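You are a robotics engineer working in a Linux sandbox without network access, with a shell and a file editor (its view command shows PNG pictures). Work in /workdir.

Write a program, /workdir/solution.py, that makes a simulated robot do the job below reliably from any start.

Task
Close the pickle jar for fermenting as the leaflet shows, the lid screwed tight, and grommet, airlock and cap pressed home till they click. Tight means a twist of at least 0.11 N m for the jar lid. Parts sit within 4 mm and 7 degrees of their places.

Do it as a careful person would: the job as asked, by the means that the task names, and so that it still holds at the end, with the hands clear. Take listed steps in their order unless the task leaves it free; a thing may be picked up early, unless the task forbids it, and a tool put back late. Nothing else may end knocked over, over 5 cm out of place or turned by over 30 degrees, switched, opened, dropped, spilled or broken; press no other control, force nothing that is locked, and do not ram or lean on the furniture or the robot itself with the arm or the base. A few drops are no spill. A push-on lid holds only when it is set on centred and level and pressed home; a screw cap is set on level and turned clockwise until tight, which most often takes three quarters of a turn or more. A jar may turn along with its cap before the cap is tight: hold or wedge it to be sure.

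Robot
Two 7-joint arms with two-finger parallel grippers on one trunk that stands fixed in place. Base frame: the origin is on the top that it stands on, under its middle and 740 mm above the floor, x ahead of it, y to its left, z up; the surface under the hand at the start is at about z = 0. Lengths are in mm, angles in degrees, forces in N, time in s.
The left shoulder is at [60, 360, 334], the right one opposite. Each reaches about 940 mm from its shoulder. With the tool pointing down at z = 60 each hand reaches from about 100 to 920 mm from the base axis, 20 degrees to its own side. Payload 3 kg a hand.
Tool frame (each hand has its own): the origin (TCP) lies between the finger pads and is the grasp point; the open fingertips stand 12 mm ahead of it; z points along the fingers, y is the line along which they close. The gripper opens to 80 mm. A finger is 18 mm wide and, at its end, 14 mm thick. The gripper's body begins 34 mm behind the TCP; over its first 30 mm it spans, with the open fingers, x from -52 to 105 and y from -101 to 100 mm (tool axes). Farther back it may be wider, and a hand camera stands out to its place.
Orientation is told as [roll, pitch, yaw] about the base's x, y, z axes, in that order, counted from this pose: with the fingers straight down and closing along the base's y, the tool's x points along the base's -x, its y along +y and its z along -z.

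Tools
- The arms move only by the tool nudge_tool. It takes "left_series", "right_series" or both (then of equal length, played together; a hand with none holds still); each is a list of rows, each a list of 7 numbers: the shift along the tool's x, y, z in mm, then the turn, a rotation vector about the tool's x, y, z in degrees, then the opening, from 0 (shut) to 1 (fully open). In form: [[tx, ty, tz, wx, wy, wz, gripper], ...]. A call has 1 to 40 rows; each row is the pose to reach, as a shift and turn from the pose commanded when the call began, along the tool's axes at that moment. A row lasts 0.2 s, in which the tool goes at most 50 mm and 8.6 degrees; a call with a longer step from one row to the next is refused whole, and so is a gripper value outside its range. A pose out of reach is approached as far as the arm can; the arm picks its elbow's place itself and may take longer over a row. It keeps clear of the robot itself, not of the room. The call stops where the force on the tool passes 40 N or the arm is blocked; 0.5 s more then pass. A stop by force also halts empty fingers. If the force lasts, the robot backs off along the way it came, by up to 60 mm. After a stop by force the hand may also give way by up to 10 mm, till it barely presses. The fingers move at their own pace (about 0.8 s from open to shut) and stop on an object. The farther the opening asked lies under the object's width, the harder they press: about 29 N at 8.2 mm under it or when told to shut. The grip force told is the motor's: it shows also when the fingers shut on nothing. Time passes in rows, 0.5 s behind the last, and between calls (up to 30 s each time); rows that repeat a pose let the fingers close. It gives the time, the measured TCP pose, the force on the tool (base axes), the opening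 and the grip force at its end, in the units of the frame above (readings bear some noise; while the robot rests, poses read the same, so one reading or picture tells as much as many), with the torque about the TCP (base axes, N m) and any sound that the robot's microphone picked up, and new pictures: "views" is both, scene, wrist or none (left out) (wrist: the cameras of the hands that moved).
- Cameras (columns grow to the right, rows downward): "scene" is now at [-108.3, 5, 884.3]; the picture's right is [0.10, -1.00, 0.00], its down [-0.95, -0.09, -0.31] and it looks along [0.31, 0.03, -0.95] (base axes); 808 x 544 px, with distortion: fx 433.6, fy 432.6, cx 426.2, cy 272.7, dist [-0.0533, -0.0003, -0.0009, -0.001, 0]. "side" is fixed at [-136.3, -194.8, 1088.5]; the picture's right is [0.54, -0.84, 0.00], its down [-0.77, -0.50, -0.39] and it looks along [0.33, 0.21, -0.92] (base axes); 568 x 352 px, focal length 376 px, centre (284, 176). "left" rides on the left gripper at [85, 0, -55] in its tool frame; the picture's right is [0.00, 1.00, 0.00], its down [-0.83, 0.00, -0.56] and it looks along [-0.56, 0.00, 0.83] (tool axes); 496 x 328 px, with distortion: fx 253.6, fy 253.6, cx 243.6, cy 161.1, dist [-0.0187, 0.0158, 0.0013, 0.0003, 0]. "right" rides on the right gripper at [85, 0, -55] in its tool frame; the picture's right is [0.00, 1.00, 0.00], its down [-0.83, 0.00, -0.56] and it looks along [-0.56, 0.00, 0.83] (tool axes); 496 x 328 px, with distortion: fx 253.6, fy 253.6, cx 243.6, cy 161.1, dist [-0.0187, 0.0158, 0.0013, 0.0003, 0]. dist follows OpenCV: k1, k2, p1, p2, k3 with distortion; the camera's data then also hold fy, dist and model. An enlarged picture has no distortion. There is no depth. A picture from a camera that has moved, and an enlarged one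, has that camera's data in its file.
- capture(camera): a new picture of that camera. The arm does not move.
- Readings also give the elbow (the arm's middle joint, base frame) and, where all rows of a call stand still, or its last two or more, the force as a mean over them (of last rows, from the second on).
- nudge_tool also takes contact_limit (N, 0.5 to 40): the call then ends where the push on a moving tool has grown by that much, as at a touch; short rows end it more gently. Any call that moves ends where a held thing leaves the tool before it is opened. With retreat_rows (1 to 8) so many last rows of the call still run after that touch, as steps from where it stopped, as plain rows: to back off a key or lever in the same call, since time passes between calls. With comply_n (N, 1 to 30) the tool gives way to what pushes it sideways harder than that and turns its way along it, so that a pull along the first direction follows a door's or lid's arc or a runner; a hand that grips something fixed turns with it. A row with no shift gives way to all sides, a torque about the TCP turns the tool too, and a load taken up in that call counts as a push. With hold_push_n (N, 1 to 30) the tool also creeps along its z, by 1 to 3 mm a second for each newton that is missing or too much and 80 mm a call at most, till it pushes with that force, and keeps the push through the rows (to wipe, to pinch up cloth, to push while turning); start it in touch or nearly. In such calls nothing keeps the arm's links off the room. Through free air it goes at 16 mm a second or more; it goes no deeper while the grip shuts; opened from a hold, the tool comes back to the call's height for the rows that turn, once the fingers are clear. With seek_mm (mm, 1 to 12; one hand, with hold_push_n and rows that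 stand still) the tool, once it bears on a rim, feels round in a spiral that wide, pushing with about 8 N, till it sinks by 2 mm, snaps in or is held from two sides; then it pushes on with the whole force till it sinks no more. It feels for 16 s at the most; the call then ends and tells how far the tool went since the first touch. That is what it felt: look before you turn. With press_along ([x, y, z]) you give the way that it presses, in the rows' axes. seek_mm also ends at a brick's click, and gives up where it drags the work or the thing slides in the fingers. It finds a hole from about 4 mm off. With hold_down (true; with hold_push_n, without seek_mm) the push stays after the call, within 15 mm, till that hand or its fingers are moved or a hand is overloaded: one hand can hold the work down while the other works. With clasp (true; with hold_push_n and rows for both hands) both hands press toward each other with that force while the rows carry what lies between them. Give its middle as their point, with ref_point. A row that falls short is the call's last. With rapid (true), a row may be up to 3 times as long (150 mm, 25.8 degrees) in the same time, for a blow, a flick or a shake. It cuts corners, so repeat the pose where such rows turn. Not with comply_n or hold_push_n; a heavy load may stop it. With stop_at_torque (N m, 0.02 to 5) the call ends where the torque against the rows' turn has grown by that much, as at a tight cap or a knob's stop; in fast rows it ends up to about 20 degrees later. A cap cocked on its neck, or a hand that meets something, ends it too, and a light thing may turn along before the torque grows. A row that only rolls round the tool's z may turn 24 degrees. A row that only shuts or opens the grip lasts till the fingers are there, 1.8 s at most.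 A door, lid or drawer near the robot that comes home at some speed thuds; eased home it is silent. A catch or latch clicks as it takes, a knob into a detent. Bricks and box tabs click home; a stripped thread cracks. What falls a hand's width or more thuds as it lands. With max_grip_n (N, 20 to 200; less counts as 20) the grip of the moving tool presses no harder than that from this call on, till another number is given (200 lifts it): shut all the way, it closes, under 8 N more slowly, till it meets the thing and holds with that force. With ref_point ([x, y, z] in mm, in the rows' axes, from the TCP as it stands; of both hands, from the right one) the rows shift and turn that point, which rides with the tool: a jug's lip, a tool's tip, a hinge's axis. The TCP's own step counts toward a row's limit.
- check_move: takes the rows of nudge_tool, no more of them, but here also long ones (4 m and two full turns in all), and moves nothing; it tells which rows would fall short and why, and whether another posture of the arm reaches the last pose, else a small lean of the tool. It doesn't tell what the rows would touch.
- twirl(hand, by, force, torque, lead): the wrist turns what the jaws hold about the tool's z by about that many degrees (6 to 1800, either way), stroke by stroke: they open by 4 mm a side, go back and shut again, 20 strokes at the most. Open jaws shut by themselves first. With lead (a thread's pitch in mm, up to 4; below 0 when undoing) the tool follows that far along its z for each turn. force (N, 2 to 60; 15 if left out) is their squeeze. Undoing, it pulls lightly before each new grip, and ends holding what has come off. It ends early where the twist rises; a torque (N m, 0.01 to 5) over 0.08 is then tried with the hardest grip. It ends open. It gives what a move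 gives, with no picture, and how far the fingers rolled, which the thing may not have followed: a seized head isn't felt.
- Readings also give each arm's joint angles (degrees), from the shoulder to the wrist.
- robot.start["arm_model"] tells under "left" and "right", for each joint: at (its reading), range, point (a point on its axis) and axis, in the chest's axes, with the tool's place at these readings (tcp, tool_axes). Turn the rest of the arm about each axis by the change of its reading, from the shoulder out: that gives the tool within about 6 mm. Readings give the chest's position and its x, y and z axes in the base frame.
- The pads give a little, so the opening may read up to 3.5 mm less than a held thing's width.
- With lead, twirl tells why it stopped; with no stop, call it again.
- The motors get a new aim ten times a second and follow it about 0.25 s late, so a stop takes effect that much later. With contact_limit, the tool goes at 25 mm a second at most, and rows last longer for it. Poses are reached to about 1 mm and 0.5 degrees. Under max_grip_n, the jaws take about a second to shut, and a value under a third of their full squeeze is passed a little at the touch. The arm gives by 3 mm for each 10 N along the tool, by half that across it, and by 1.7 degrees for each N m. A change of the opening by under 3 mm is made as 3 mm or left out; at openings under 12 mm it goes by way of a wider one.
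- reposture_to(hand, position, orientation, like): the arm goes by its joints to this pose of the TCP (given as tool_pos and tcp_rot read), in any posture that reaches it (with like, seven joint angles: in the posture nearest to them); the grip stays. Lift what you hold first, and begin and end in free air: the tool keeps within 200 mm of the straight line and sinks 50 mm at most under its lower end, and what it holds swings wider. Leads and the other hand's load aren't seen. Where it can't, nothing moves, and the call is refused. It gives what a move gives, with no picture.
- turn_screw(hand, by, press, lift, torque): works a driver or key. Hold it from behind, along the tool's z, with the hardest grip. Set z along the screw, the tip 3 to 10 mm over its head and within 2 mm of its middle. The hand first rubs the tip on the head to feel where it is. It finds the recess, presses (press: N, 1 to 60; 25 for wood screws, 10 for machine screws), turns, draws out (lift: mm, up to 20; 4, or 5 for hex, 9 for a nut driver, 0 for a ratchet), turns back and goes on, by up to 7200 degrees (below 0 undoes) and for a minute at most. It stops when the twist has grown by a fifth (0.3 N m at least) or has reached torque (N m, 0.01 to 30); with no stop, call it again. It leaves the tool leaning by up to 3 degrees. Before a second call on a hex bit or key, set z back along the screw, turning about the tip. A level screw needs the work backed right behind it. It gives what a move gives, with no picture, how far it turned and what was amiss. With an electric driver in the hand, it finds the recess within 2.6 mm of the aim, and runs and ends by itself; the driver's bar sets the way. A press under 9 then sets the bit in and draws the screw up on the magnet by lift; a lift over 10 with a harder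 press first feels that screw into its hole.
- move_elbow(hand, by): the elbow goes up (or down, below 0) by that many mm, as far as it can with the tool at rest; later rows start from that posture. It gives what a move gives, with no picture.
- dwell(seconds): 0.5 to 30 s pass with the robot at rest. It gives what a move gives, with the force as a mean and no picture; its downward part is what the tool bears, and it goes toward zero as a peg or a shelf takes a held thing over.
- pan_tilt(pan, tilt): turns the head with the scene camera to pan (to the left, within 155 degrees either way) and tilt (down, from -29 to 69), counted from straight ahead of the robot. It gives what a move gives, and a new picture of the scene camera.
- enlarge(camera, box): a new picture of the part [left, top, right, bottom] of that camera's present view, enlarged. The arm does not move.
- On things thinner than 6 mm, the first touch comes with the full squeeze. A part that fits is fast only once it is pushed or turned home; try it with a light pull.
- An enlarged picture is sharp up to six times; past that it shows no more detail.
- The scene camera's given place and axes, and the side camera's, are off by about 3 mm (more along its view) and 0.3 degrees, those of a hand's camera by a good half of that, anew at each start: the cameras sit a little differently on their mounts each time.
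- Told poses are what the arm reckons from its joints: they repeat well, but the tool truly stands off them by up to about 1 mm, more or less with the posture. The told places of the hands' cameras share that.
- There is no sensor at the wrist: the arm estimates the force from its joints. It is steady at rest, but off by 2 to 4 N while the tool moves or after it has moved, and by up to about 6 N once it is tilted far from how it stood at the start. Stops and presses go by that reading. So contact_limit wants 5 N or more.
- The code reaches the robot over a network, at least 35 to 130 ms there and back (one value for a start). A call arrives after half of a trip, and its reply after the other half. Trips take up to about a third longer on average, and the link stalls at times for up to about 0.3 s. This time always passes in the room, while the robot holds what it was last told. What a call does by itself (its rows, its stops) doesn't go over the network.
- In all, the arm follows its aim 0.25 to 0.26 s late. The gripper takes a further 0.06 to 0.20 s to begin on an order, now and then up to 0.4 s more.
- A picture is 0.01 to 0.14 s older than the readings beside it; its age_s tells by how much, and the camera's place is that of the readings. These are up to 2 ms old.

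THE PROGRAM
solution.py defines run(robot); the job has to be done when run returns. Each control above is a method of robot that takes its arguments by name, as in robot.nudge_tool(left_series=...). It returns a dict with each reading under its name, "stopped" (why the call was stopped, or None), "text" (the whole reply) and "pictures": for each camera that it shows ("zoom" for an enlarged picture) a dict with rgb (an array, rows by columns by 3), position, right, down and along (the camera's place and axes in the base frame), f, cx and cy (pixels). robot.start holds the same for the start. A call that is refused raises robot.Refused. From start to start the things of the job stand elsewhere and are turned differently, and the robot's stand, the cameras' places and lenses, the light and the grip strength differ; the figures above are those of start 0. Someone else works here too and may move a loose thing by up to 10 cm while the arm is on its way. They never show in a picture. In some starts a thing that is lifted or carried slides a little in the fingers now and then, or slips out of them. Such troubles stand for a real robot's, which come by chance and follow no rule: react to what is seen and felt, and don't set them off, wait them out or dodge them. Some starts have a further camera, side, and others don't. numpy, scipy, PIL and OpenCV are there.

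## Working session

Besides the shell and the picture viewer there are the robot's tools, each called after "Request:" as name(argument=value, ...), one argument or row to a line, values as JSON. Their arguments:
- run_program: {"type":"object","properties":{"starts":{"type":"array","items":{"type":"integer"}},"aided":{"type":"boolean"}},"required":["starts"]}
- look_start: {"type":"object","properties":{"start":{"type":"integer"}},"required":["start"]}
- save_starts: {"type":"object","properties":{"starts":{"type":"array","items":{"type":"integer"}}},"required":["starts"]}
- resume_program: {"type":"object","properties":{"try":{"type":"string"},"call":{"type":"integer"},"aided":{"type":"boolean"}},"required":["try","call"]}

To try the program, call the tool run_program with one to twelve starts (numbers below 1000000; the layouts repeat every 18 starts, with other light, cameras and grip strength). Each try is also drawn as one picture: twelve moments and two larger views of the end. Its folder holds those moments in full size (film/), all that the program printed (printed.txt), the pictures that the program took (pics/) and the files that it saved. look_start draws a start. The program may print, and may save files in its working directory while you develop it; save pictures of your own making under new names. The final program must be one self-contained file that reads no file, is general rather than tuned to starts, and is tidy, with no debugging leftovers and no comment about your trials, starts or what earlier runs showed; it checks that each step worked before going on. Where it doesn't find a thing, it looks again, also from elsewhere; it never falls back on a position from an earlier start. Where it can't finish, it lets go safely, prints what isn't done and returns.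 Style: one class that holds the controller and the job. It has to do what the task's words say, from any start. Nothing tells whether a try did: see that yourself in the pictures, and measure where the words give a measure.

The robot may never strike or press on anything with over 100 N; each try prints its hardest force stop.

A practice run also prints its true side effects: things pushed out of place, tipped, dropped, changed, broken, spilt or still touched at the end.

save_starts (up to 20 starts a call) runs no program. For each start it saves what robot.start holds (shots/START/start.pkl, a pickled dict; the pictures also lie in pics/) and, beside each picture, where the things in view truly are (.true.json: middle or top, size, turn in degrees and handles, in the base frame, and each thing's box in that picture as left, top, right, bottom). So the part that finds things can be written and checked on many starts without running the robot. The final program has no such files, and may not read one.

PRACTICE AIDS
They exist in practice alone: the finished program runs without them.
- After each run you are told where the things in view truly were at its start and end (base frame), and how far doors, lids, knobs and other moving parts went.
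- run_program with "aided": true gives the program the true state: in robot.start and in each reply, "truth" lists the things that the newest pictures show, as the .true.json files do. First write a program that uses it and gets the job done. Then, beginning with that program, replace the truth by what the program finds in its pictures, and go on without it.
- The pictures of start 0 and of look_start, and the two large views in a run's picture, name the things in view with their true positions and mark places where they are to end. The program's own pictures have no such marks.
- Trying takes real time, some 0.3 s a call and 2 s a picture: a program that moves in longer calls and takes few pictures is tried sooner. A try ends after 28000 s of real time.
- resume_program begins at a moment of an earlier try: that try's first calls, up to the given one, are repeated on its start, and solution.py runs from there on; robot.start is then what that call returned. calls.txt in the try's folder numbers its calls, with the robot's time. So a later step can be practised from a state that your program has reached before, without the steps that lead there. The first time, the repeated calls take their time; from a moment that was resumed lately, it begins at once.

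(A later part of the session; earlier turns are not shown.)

Request:
run_program(
  starts=[1000,1001,1002,1003,1004,1005,1006,1007,1008,1009,1010,1011],
)

```text
start 1000: the program ran to its end; ended at 807 s after 484 calls; force stops 0; side effects: none; picture: runs/052_start1000/film.png
truly, at the start (base frame, mm): pickle jar middle [148.0, -10.0, 85.0], turned -89.0 degrees; pickle press middle [227.0, 234.0, 20.0], turned -82.0 degrees; stoneware weight middle [86.0, -176.0, 15.0], turned -125.0 degrees; airlock bell middle [213.0, 316.0, 22.0], turned -130.0 degrees; jar lid middle [57.0, 216.0, 17.0], turned -89.0 degrees; rubber grommet middle [339.0, -97.0, 29.0], turned -102.0 degrees; airlock middle [326.0, -158.0, 49.0], turned -102.0 degrees; dust cap middle [223.0, -166.0, 7.0], turned -90.0 degrees; leaflet middle [468.0, 224.0, 133.0], turned -105.0 degrees; parts block middle [333.0, -129.0, 14.0], turned -102.0 degrees
truly, at the end (base frame, mm): pickle jar middle [147.0, -10.0, 85.0], turned -86.0 degrees; pickle press middle [146.0, -8.0, 145.0], turned -90.0 degrees; stoneware weight middle [146.0, -8.0, 142.0], turned -111.0 degrees; airlock bell middle [147.0, -10.0, 239.0], turned -95.0 degrees; jar lid middle [147.0, -10.0, 174.0], turned 21.0 degrees; rubber grommet middle [147.0, -10.0, 192.0], turned -24.0 degrees; airlock middle [147.0, -10.0, 222.0], turned -112.0 degrees; dust cap middle [147.0, -10.0, 260.0], turned -155.0 degrees; parts block middle [333.0, -129.0, 14.0], turned -102.0 degrees
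The jar is closed: press, weight, lid, grommet, airlock, bell, cap are in their places.

start 1001: the program ran to its end; ended at 622 s after 385 calls; force stops 0; side effects: none; picture: runs/052_start1001/film.png
truly, at the start (base frame, mm): pickle jar middle [139.0, 13.0, 85.0], turned -110.0 degrees; pickle press middle [262.0, 139.0, 20.0], turned -118.0 degrees; stoneware weight middle [192.0, -204.0, 15.0], turned -88.0 degrees; airlock bell middle [286.0, 302.0, 22.0], turned -109.0 degrees; jar lid middle [98.0, 205.0, 17.0], turned -85.0 degrees; rubber grommet middle [331.0, -78.0, 29.0], turned -77.0 degrees; airlock middle [345.0, -139.0, 49.0], turned -77.0 degrees; dust cap middle [115.0, -172.0, 7.0], turned -106.0 degrees; leaflet middle [521.0, 240.0, 133.0], turned -92.0 degrees; parts block middle [338.0, -110.0, 14.0], turned -77.0 degrees
truly, at the end (base frame, mm): pickle jar middle [139.0, 12.0, 85.0], turned -108.0 degrees; pickle press middle [139.0, 13.0, 145.0], turned -76.0 degrees; stoneware weight middle [139.0, 13.0, 142.0], turned -85.0 degrees; airlock bell middle [139.0, 10.0, 239.0], turned -120.0 degrees; jar lid middle [139.0, 12.0, 174.0], turned 89.0 degrees; rubber grommet middle [139.0, 12.0, 192.0], turned -36.0 degrees; airlock middle [139.0, 12.0, 222.0], turned -37.0 degrees; dust cap middle [139.0, 12.0, 260.0], turned -115.0 degrees
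The jar is closed: press, weight, lid, grommet, airlock, bell, cap are in their places.

start 1002: the program ran to its end; ended at 834 s after 482 calls; force stops 0; side effects: none; picture: runs/052_start1002/film.png
truly, at the start (base frame, mm): pickle jar middle [178.0, 8.0, 85.0], turned -101.0 degrees; pickle press middle [217.0, 175.0, 20.0], turned -65.0 degrees; stoneware weight middle [39.0, -119.0, 15.0], turned -76.0 degrees; airlock bell middle [182.0, 270.0, 22.0], turned -71.0 degrees; jar lid middle [74.0, 191.0, 17.0], turned -86.0 degrees; rubber grommet middle [314.0, -41.0, 29.0], turned -106.0 degrees; airlock middle [298.0, -101.0, 49.0], turned -106.0 degrees; dust cap middle [148.0, -215.0, 7.0], turned -109.0 degrees; leaflet middle [445.0, 269.0, 133.0], turned -100.0 degrees; parts block middle [306.0, -72.0, 14.0], turned -106.0 degrees
truly, at the end (base frame, mm): pickle jar middle [177.0, 5.0, 85.0], turned -100.0 degrees; pickle press middle [177.0, 5.0, 145.0], turned -44.0 degrees; stoneware weight middle [177.0, 5.0, 142.0], turned -81.0 degrees; airlock bell middle [176.0, 3.0, 239.0], turned -149.0 degrees; jar lid middle [177.0, 5.0, 174.0], turned 94.0 degrees; rubber grommet middle [177.0, 5.0, 192.0], turned -96.0 degrees; airlock middle [177.0, 5.0, 222.0], turned -75.0 degrees; dust cap middle [177.0, 5.0, 260.0], turned -78.0 degrees; parts block middle [306.0, -72.0, 14.0], turned -106.0 degrees
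The jar is closed: press, weight, lid, grommet, airlock, bell, cap are in their places.

start 1003: the program ran to its end; ended at 692 s after 420 calls; force stops 0; side effects: none; picture: runs/052_start1003/film.png
truly, at the start (base frame, mm): pickle jar middle [193.0, 16.0, 85.0], turned -104.0 degrees; pickle press middle [282.0, 162.0, 20.0], turned -89.0 degrees; stoneware weight middle [129.0, -160.0, 15.0], turned -74.0 degrees; airlock bell middle [254.0, 242.0, 22.0], turned -85.0 degrees; jar lid middle [77.0, 210.0, 17.0], turned -124.0 degrees; rubber grommet middle [275.0, -169.0, 29.0], turned -121.0 degrees; airlock middle [243.0, -223.0, 49.0], turned -121.0 degrees; dust cap middle [230.0, -331.0, 7.0], turned -94.0 degrees; leaflet middle [487.0, 284.0, 133.0], turned -89.0 degrees; parts block middle [258.0, -197.0, 14.0], turned -121.0 degrees
truly, at the end (base frame, mm): pickle jar middle [193.0, 15.0, 85.0], turned -100.0 degrees; pickle press middle [193.0, 16.0, 145.0], turned -46.0 degrees; stoneware weight middle [193.0, 16.0, 142.0], turned -41.0 degrees; airlock bell middle [193.0, 15.0, 239.0], turned -85.0 degrees; jar lid middle [193.0, 15.0, 174.0], turned 34.0 degrees; rubber grommet middle [193.0, 15.0, 192.0], turned 25.0 degrees; airlock middle [193.0, 15.0, 222.0], turned -109.0 degrees; dust cap middle [193.0, 15.0, 260.0], turned -74.0 degrees; parts block middle [258.0, -197.0, 14.0], turned -121.0 degrees
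The jar is closed: press, weight, lid, grommet, airlock, bell, cap are in their places.

start 1004: the program ran to its end; ended at 738 s after 432 calls; force stops 0; side effects: none; picture: runs/052_start1004/film.png
truly, at the start (base frame, mm): pickle jar middle [162.0, 33.0, 85.0], turned -85.0 degrees; pickle press middle [163.0, 199.0, 20.0], turned -97.0 degrees; stoneware weight middle [42.0, -109.0, 15.0], turned -121.0 degrees; airlock bell middle [237.0, 248.0, 22.0], turned -126.0 degrees; jar lid middle [12.0, 223.0, 17.0], turned -87.0 degrees; rubber grommet middle [204.0, -136.0, 29.0], turned -81.0 degrees; airlock middle [214.0, -198.0, 49.0], turned -81.0 degrees; dust cap middle [95.0, -209.0, 7.0], turned -107.0 degrees; leaflet middle [399.0, 167.0, 133.0], turned -97.0 degrees
truly, at the end (base frame, mm): pickle jar middle [162.0, 34.0, 85.0], turned -81.0 degrees; pickle press middle [162.0, 34.0, 145.0], turned -104.0 degrees; stoneware weight middle [162.0, 34.0, 142.0], turned -112.0 degrees; airlock bell middle [160.0, 32.0, 239.0], turned -26.0 degrees; jar lid middle [162.0, 34.0, 174.0], turned 14.0 degrees; rubber grommet middle [162.0, 34.0, 192.0], turned 39.0 degrees; airlock middle [162.0, 34.0, 222.0], turned -80.0 degrees; dust cap middle [162.0, 34.0, 260.0], turned -129.0 degrees; leaflet middle [399.0, 167.0, 133.0], turned -97.0 degrees; parts block middle [210.0, -168.0, 14.0], turned -81.0 degrees
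The jar is closed: press, weight, lid, grommet, airlock, bell, cap are in their places.

start 1005: the program ran to its end; ended at 729 s after 467 calls; force stops 0; side effects: none; picture: runs/052_start1005/film.png
truly, at the start (base frame, mm): pickle jar middle [150.0, -20.0, 85.0], turned -84.0 degrees; pickle press middle [189.0, 96.0, 20.0], turned -96.0 degrees; stoneware weight middle [146.0, -186.0, 15.0], turned -116.0 degrees; airlock bell middle [186.0, 188.0, 22.0], turned -64.0 degrees; jar lid middle [67.0, 167.0, 17.0], turned -101.0 degrees; rubber grommet middle [268.0, -69.0, 29.0], turned -97.0 degrees; airlock middle [260.0, -130.0, 49.0], turned -97.0 degrees; dust cap middle [33.0, -178.0, 7.0], turned -97.0 degrees; leaflet middle [421.0, 373.0, 133.0], turned -103.0 degrees
truly, at the end (base frame, mm): pickle jar middle [147.0, -20.0, 85.0], turned -86.0 degrees; pickle press middle [146.0, -20.0, 145.0], turned -87.0 degrees; stoneware weight middle [146.0, -20.0, 142.0], turned -128.0 degrees; airlock bell middle [147.0, -19.0, 239.0], turned -64.0 degrees; jar lid middle [147.0, -20.0, 174.0], turned 128.0 degrees; rubber grommet middle [147.0, -20.0, 192.0], turned -96.0 degrees; airlock middle [147.0, -20.0, 222.0], turned -129.0 degrees; dust cap middle [147.0, -20.0, 260.0], turned -108.0 degrees; parts block middle [264.0, -100.0, 14.0], turned -97.0 degrees
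The jar is closed: press, weight, lid, grommet, airlock, bell, cap are in their places.

start 1006: the program ran to its end; ended at 1069 s after 585 calls; force stops 0; side effects: none; picture: runs/052_start1006/film.png
truly, at the start (base frame, mm): pickle jar middle [157.0, 11.0, 85.0], turned -79.0 degrees; pickle press middle [193.0, 223.0, 20.0], turned -92.0 degrees; stoneware weight middle [85.0, -154.0, 15.0], turned -75.0 degrees; airlock bell middle [250.0, 321.0, 22.0], turned -67.0 degrees; jar lid middle [44.0, 195.0, 17.0], turned -97.0 degrees; rubber grommet middle [189.0, -163.0, 29.0], turned -96.0 degrees; airlock middle [182.0, -224.0, 49.0], turned -96.0 degrees; dust cap middle [202.0, -308.0, 7.0], turned -52.0 degrees; parts block middle [186.0, -194.0, 14.0], turned -96.0 degrees
truly, at the end (base frame, mm): pickle jar middle [156.0, 10.0, 85.0], turned -77.0 degrees; pickle press middle [156.0, 10.0, 145.0], turned -161.0 degrees; stoneware weight middle [156.0, 10.0, 142.0], turned -22.0 degrees; airlock bell middle [157.0, 10.0, 239.0], turned -29.0 degrees; jar lid middle [156.0, 10.0, 174.0], turned 36.0 degrees; rubber grommet middle [157.0, 10.0, 192.0], turned 24.0 degrees; airlock middle [157.0, 10.0, 222.0], turned -97.0 degrees; dust cap middle [157.0, 10.0, 260.0], turned -67.0 degrees; parts block middle [186.0, -194.0, 14.0], turned -96.0 degrees
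The jar is closed: press, weight, lid, grommet, airlock, bell, cap are in their places.

start 1007: the program ran to its end; ended at 737 s after 429 calls; force stops 0; side effects: none; picture: runs/052_start1007/film.png
truly, at the start (base frame, mm): pickle jar middle [178.0, 1.0, 85.0], turned -101.0 degrees; pickle press middle [310.0, 201.0, 20.0], turned -56.0 degrees; stoneware weight middle [105.0, -114.0, 15.0], turned -80.0 degrees; airlock bell middle [259.0, 284.0, 22.0], turned -96.0 degrees; jar lid middle [109.0, 137.0, 17.0], turned -70.0 degrees; rubber grommet middle [343.0, -121.0, 29.0], turned -96.0 degrees; airlock middle [336.0, -183.0, 49.0], turned -96.0 degrees; dust cap middle [114.0, -189.0, 7.0], turned -88.0 degrees; leaflet middle [504.0, 241.0, 133.0], turned -96.0 degrees; parts block middle [339.0, -153.0, 14.0], turned -96.0 degrees
truly, at the end (base frame, mm): pickle jar middle [177.0, -1.0, 85.0], turned -98.0 degrees; pickle press middle [177.0, 0.0, 145.0], turned -78.0 degrees; stoneware weight middle [177.0, 0.0, 142.0], turned 108.0 degrees; airlock bell middle [177.0, 0.0, 239.0], turned -96.0 degrees; jar lid middle [177.0, -1.0, 174.0], turned 83.0 degrees; rubber grommet middle [177.0, 0.0, 192.0], turned -25.0 degrees; airlock middle [177.0, 0.0, 222.0], turned -105.0 degrees; dust cap middle [177.0, 0.0, 260.0], turned -98.0 degrees; parts block middle [339.0, -153.0, 14.0], turned -96.0 degrees
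The jar is closed: press, weight, lid, grommet, airlock, bell, cap are in their places.

start 1008: the program ran to its end; ended at 700 s after 425 calls; force stops 0; side effects: none; picture: runs/052_start1008/film.png
truly, at the start (base frame, mm): pickle jar middle [163.0, -6.0, 85.0], turned -72.0 degrees; pickle press middle [198.0, 158.0, 20.0], turned -67.0 degrees; stoneware weight middle [103.0, -148.0, 15.0], turned -62.0 degrees; airlock bell middle [226.0, 256.0, 22.0], turned -84.0 degrees; jar lid middle [82.0, 215.0, 17.0], turned -102.0 degrees; rubber grommet middle [239.0, -144.0, 29.0], turned -74.0 degrees; airlock middle [256.0, -204.0, 49.0], turned -74.0 degrees; dust cap middle [-1.0, -196.0, 7.0], turned -63.0 degrees; leaflet middle [443.0, 295.0, 133.0], turned -97.0 degrees; parts block middle [248.0, -175.0, 14.0], turned -74.0 degrees
truly, at the end (base frame, mm): pickle jar middle [162.0, -7.0, 85.0], turned -69.0 degrees; pickle press middle [163.0, -7.0, 145.0], turned -42.0 degrees; stoneware weight middle [163.0, -7.0, 142.0], turned -38.0 degrees; airlock bell middle [162.0, -7.0, 239.0], turned -83.0 degrees; jar lid middle [162.0, -7.0, 174.0], turned 127.0 degrees; rubber grommet middle [162.0, -7.0, 192.0], turned -156.0 degrees; airlock middle [162.0, -7.0, 222.0], turned -75.0 degrees; dust cap middle [162.0, -7.0, 260.0], turned -23.0 degrees; parts block middle [248.0, -175.0, 14.0], turned -74.0 degrees
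The jar is closed: press, weight, lid, grommet, airlock, bell, cap are in their places.

start 1009: the program ran to its end; ended at 877 s after 487 calls; force stops 0; side effects: none; picture: runs/052_start1009/film.png
truly, at the start (base frame, mm): pickle jar middle [165.0, 52.0, 85.0], turned -113.0 degrees; pickle press middle [210.0, 209.0, 20.0], turned -86.0 degrees; stoneware weight middle [129.0, -106.0, 15.0], turned -120.0 degrees; airlock bell middle [162.0, 293.0, 22.0], turned -100.0 degrees; jar lid middle [52.0, 213.0, 17.0], turned -62.0 degrees; rubber grommet middle [250.0, -158.0, 29.0], turned -97.0 degrees; airlock middle [242.0, -219.0, 49.0], turned -97.0 degrees; dust cap middle [57.0, -234.0, 7.0], turned -118.0 degrees; leaflet middle [421.0, 316.0, 133.0], turned -93.0 degrees; parts block middle [245.0, -190.0, 14.0], turned -97.0 degrees
truly, at the end (base frame, mm): pickle jar middle [164.0, 52.0, 85.0], turned -112.0 degrees; airlock bell middle [165.0, 51.0, 239.0], turned -96.0 degrees; jar lid middle [164.0, 52.0, 174.0], turned 145.0 degrees; airlock middle [165.0, 51.0, 222.0], turned -87.0 degrees; dust cap middle [165.0, 51.0, 260.0], turned -107.0 degrees
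The jar is closed: press, weight, lid, grommet, airlock, bell, cap are in their places.

start 1010: the program ran to its end; ended at 871 s after 471 calls; force stops 0; side effects: none; picture: runs/052_start1010/film.png
truly, at the start (base frame, mm): pickle jar middle [173.0, 55.0, 85.0], turned -116.0 degrees; pickle press middle [230.0, 177.0, 20.0], turned -90.0 degrees; stoneware weight middle [138.0, -184.0, 15.0], turned -95.0 degrees; airlock bell middle [166.0, 321.0, 22.0], turned -81.0 degrees; jar lid middle [24.0, 122.0, 17.0], turned -64.0 degrees; rubber grommet middle [342.0, -94.0, 29.0], turned -62.0 degrees; airlock middle [371.0, -149.0, 49.0], turned -62.0 degrees; dust cap middle [-5.0, -168.0, 7.0], turned -54.0 degrees; leaflet middle [432.0, 312.0, 133.0], turned -100.0 degrees
truly, at the end (base frame, mm): pickle jar middle [172.0, 56.0, 85.0], turned -112.0 degrees; pickle press middle [173.0, 56.0, 145.0], turned 0.0 degrees; stoneware weight middle [173.0, 56.0, 142.0], turned -90.0 degrees; airlock bell middle [172.0, 56.0, 239.0], turned -44.0 degrees; jar lid middle [172.0, 56.0, 174.0], turned 60.0 degrees; rubber grommet middle [173.0, 56.0, 192.0], turned 66.0 degrees; airlock middle [173.0, 56.0, 222.0], turned -81.0 degrees; dust cap middle [173.0, 56.0, 260.0], turned -134.0 degrees
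The jar is closed: press, weight, lid, grommet, airlock, bell, cap are in their places.

start 1011: the program ran to its end; ended at 2005 s after 991 calls; force stops 0; side effects: none; picture: runs/052_start1011/film.png
truly, at the start (base frame, mm): pickle jar middle [140.0, 48.0, 85.0], turned -72.0 degrees; pickle press middle [248.0, 177.0, 20.0], turned -100.0 degrees; stoneware weight middle [185.0, -183.0, 15.0], turned -102.0 degrees; airlock bell middle [256.0, 333.0, 22.0], turned -62.0 degrees; jar lid middle [13.0, 197.0, 17.0], turned -108.0 degrees; rubber grommet middle [282.0, -107.0, 29.0], turned -67.0 degrees; airlock middle [307.0, -164.0, 49.0], turned -67.0 degrees; dust cap middle [58.0, -163.0, 7.0], turned -64.0 degrees; leaflet middle [424.0, 283.0, 133.0], turned -92.0 degrees
truly, at the end (base frame, mm): pickle jar middle [139.0, 47.0, 85.0], turned -70.0 degrees; pickle press middle [141.0, 48.0, 145.0], turned -4.0 degrees; stoneware weight middle [142.0, 48.0, 142.0], turned -132.0 degrees; airlock bell middle [256.0, 333.0, 22.0], turned -62.0 degrees; jar lid middle [139.0, 47.0, 174.0], turned 98.0 degrees; rubber grommet middle [144.0, 50.0, 199.0], turned -69.0 degrees; airlock middle [516.0, -362.0, 16.0], turned 10.0 degrees; dust cap middle [58.0, -163.0, 7.0], turned -64.0 degrees; parts block middle [295.0, -137.0, 14.0], turned -67.0 degrees
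Stopped, because the right hand does not get where it should (stopped in row 10 (right hand): the held thing left the tool; the commanded pose is now the measured one). Not done: airlock, bell, cap
```

```bash
cd /workdir && cp solution.py sol_052.py && cp -r src src_052 && ls runs/052_start1011 runs/052_start1011/film && ls runs/052_start1011/pics | wc -l && cat runs/052_start1011/printed.txt && awk '{printf "%s:%s ", $1, substr($4,1,5)} END{print ""}' runs/052_start1011/calls.txt | tr ' ' '\n' | grep -v 'nudge\|check' | tr '\n' ' ' | cut -c1-6000
```

```text
runs/052_start1011:
calls.txt
film
film.png
pics
printed.txt
solution.py

runs/052_start1011/film:
00_0s.png
01_113s.png
02_237s.png
03_552s.png
04_781s.png
05_1056s.png
06_1221s.png
07_1445s.png
08_1624s.png
09_1690s.png
10_1870s.png
11_2005s.png
606
Stopped, because the right hand does not get where it should (stopped in row 10 (right hand): the held thing left the tool; the commanded pose is now the measured one). Not done: airlock, bell, cap
1:captu 2:captu 5:repos 6:repos 8:captu 9:repos 11:captu 12:captu 13:captu 14:repos 15:repos 17:captu 18:captu 19:captu 20:repos 21:repos 24:captu 26:captu 27:enlar 30:enlar 35:enlar 38:repos 40:captu 42:enlar 43:enlar 45:enlar 47:enlar 48:enlar 53:enlar 56:repos 57:repos 60:captu 62:captu 63:enlar 66:enlar 71:enlar 74:repos 76:captu 78:enlar 79:enlar 81:enlar 83:enlar 84:enlar 89:enlar 90:enlar 91:enlar 94:repos 95:repos 98:captu 100:captu 101:enlar 104:enlar 109:enlar 112:repos 114:captu 116:enlar 117:enlar 119:enlar 121:enlar 122:enlar 135:enlar 149:enlar 161:enlar 162:enlar 165:repos 168:captu 170:captu 171:enlar 174:enlar 178:enlar 181:repos 183:captu 185:enlar 186:enlar 188:enlar 190:enlar 191:enlar 199:repos 203:enlar 204:enlar 218:dwell 228:enlar 230:repos 232:captu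 233:repos 234:repos 236:captu 237:captu 238:captu 239:repos 240:repos 244:captu 245:enlar 247:repos 248:repos 252:captu 253:enlar 255:repos 259:captu 260:enlar 262:repos 266:captu 268:repos 272:captu 274:repos 278:captu 280:repos 284:captu 285:enlar 287:repos 291:captu 292:enlar 294:repos 295:repos 299:captu 301:repos 305:captu 306:enlar 308:repos 309:repos 313:captu 314:enlar 316:repos 320:captu 321:enlar 323:repos 327:enlar 329:repos 333:enlar 334:enlar 346:dwell 355:enlar 357:repos 359:captu 360:repos 362:captu 363:captu 364:captu 365:repos 367:captu 368:captu 369:captu 370:repos 374:captu 375:enlar 377:repos 381:captu 382:enlar 384:repos 388:captu 389:enlar 391:repos 395:captu 397:repos 398:repos 402:captu 404:repos 408:captu 409:enlar 411:repos 412:repos 416:captu 417:enlar 419:repos 423:captu 424:enlar 426:repos 430:captu 432:repos 436:captu 438:repos 442:captu 443:enlar 445:repos 449:captu 451:repos 455:enlar 457:repos 461:enlar 462:enlar 475:dwell 485:enlar 487:repos 490:captu 492:captu 493:enlar 496:enlar 501:enlar 504:repos 506:captu 508:enlar 509:enlar 511:enlar 514:repos 516:captu 517:repos 519:captu 520:captu 521:captu 522:repos 524:captu 526:enlar 527:enlar 529:enlar 531:enlar 532:enlar 536:repos 538:captu 539:repos 541:captu 542:captu 543:captu 544:repos 546:captu 547:captu 548:captu 549:repos 551:captu 553:enlar 554:enlar 556:enlar 559:repos 561:captu 563:enlar 570:repos 572:captu 573:repos 575:captu 576:captu 577:captu 578:repos 580:captu 581:captu 582:captu 583:repos 584:repos 586:captu 587:captu 588:captu 589:repos 593:captu 594:enlar 596:repos 600:captu 601:enlar 603:repos 607:captu 608:enlar 610:repos 611:repos 615:captu 616:enlar 618:repos 621:captu 623:captu 624:enlar 628:enlar 633:enlar 637:repos 638:repos 640:captu 641:repos 643:captu 644:captu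 645:captu 646:repos 648:captu 649:captu 650:captu 651:repos 653:captu 654:captu 655:captu 656:repos 658:captu 659:captu 660:captu 661:repos 665:captu 666:enlar 668:repos 672:captu 673:enlar 675:repos 679:captu 680:enlar 682:repos 683:repos 687:captu 688:enlar 690:repos 693:captu 695:captu 696:enlar 699:enlar 704:enlar 707:repos 709:captu 711:enlar 712:enlar 714:enlar 716:repos 718:captu 720:enlar 727:repos 729:captu 730:repos 732:captu 733:captu 734:captu 735:repos 737:captu 738:captu 739:captu 740:repos 742:captu 743:captu 744:captu 745:repos 747:captu 748:captu 749:captu 750:repos 754:captu 755:enlar 757:repos 758:repos 762:captu 763:enlar 765:repos 769:captu 770:enlar 772:repos 773:repos 777:captu 778:enlar 780:repos 781:repos 784:captu 786:captu 787:enlar 791:enlar 796:enlar 799:repos 801:captu 803:enlar 804:enlar 806:enlar 808:repos 810:captu 812:enlar 819:repos 821:captu 822:repos 824:captu 825:captu 826:captu 827:repos 828:repos 830:captu 831:captu 832:captu 833:repos 834:repos 836:captu 837:captu 838:captu 839:repos 841:captu 842:captu 843:captu 844:repos 848:captu 849:enlar 851:repos 855:captu 856:enlar 858:repos 862:captu 863:enlar 865:repos 869:captu 870:enlar 872:repos 875:captu 877:captu 878:enlar 881:enlar 886:enlar 889:repos 891:captu 893:enlar 894:enlar 896:enlar 898:repos 900:captu 902:enlar 909:repos 911:captu 912:repos 914:captu 915:captu 916:captu 917:repos 919:captu 920:captu 921:captu 922:repos 924:captu 925:captu 926:captu 927:repos 929:captu 930:captu 931:captu 932:repos 936:captu 937:enlar 939:repos 943:captu 944:enlar 946:repos 950:captu 951:enlar 953:repos 954:repos 958:captu 959:enlar 961:repos 962:repos 965:captu 967:captu 968:enlar 971:enlar 976:enlar  
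```

View /workdir/runs/052_start1011/film.png

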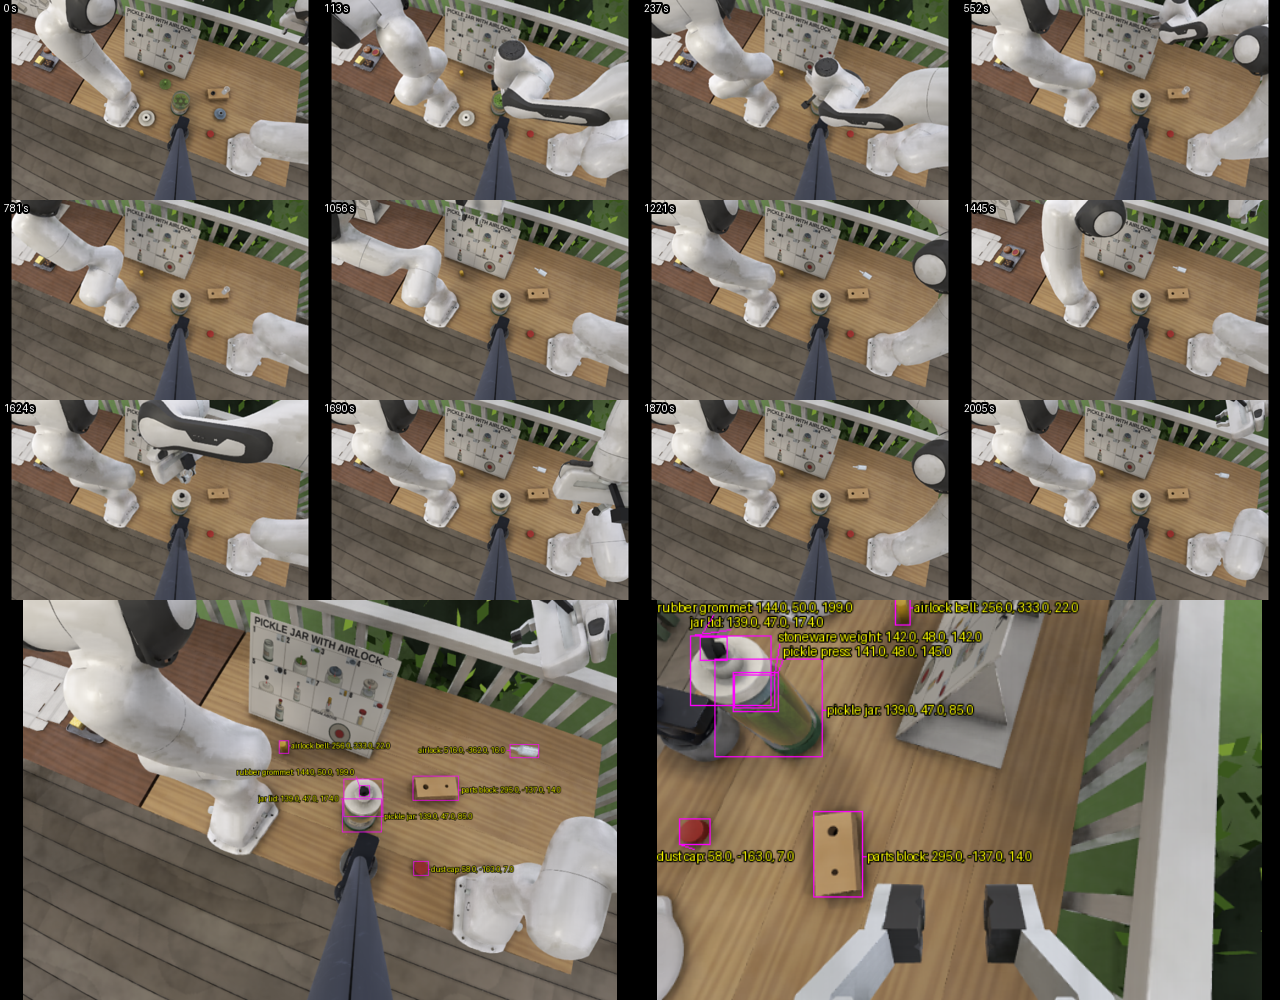

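```bash
cd /workdir && ls runs/052_start1011/pics | head -8; ls runs/052_start1011/pics | grep zoom.png | tr '\n' ' ' | cut -c1-2500; sed -n 170,230p runs/052_start1011/calls.txt | awk '{printf "%s:%s:%s ",$1,$2,substr($4,1,5)}'
```

```text
000_left.json
000_left.png
000_right.json
000_right.png
000_scene.json
000_scene.png
000_side.json
000_side.png
035_zoom.png 038_zoom.png 044_zoom.png 053_zoom.png 054_zoom.png 056_zoom.png 059_zoom.png 060_zoom.png 066_zoom.png 079_zoom.png 082_zoom.png 088_zoom.png 097_zoom.png 098_zoom.png 1006_zoom.png 100_zoom.png 1013_zoom.png 1020_zoom.png 1028_zoom.png 102_zoom.png 1037_zoom.png 103_zoom.png 1040_zoom.png 1046_zoom.png 109_zoom.png 110_zoom.png 111_zoom.png 123_zoom.png 126_zoom.png 132_zoom.png 140_zoom.png 141_zoom.png 143_zoom.png 145_zoom.png 146_zoom.png 162_zoom.png 178_zoom.png 191_zoom.png 192_zoom.png 203_zoom.png 206_zoom.png 210_zoom.png 218_zoom.png 219_zoom.png 221_zoom.png 223_zoom.png 224_zoom.png 237_zoom.png 238_zoom.png 263_zoom.png 281_zoom.png 290_zoom.png 298_zoom.png 325_zoom.png 332_zoom.png 347_zoom.png 355_zoom.png 363_zoom.png 369_zoom.png 375_zoom.png 376_zoom.png 398_zoom.png 419_zoom.png 427_zoom.png 434_zoom.png 455_zoom.png 463_zoom.png 471_zoom.png 491_zoom.png 503_zoom.png 509_zoom.png 510_zoom.png 534_zoom.png 542_zoom.png 545_zoom.png 550_zoom.png 558_zoom.png 559_zoom.png 561_zoom.png 579_zoom.png 580_zoom.png 582_zoom.png 584_zoom.png 585_zoom.png 606_zoom.png 607_zoom.png 609_zoom.png 617_zoom.png 648_zoom.png 655_zoom.png 662_zoom.png 671_zoom.png 679_zoom.png 683_zoom.png 688_zoom.png 722_zoom.png 729_zoom.png 736_zoom.png 745_zoom.png 753_zoom.png 756_zoom.png 761_zoom.png 768_zoom.png 769_zoom.png 771_zoom.png 780_zoom.png 815_zoom.png 823_zoom.png 830_zoom.png 839_zoom.png 848_zoom.png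 852_zoom.png 857_zoom.png 866_zoom.png 867_zoom.png 869_zoom.png 877_zoom.png 914_zoom.png 921_zoom.png 928_zoom.png 935_zoom.png 943_zoom.png 946_zoom.png 952_zoom.png 961_zoom.png 962_zoom.png 964_zoom.png 971_zoom.png 
170:337.1:captu 171:337.2:enlar 172:337.5:check 173:338.4:nudge 174:338.5:enlar 175:340.6:nudge 176:343.2:nudge 177:344.7:nudge 178:344.8:enlar 179:350.9:nudge 180:353.3:nudge 181:355.2:repos 182:355.3:check 183:355.4:captu 184:357.2:nudge 185:357.2:enlar 186:357.4:enlar 187:359.5:nudge 188:359.5:enlar 189:361.7:nudge 190:361.8:enlar 191:362.0:enlar 192:363.2:nudge 193:364.0:nudge 194:366.4:nudge 195:367.6:nudge 196:369.4:nudge 197:373.2:nudge 198:374.7:nudge 199:375.5:repos 200:375.6:check 201:376.6:nudge 202:378.3:nudge 203:378.4:enlar 204:378.7:enlar 205:381.6:nudge 206:382.6:nudge 207:384.3:nudge 208:385.8:nudge 209:386.5:nudge 210:387.3:nudge 211:388.0:nudge 212:388.8:nudge 213:389.6:nudge 214:390.3:nudge 215:391.1:nudge 216:391.8:nudge 217:392.6:nudge 218:394.1:dwell 219:394.9:nudge 220:395.7:nudge 221:396.4:nudge 222:397.2:nudge 223:397.9:nudge 224:398.7:nudge 225:399.4:nudge 226:400.6:nudge 227:401.8:nudge 228:401.8:enlar 229:403.6:nudge 230:409.2:repos 
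```

```bash
cd /workdir && python3 - <<'E'
from PIL import Image,ImageDraw
fs=[203,206,210,218,219,221,223,224,237,238,263,375,376,398,559,561,582,585]
W=Image.new('RGB',(6*260,3*260))
for k,f in enumerate(fs):
    im=Image.open(f'runs/052_start1011/pics/{f:03d}_zoom.png').convert('RGB'); im.thumbnail((258,258)); ImageDraw.Draw(im).text((3,3),str(f),fill=(255,255,0)); W.paste(im,(k%6*260,k//6*260))
W.save('v/a.png')
E
```

```text
(no output)
```

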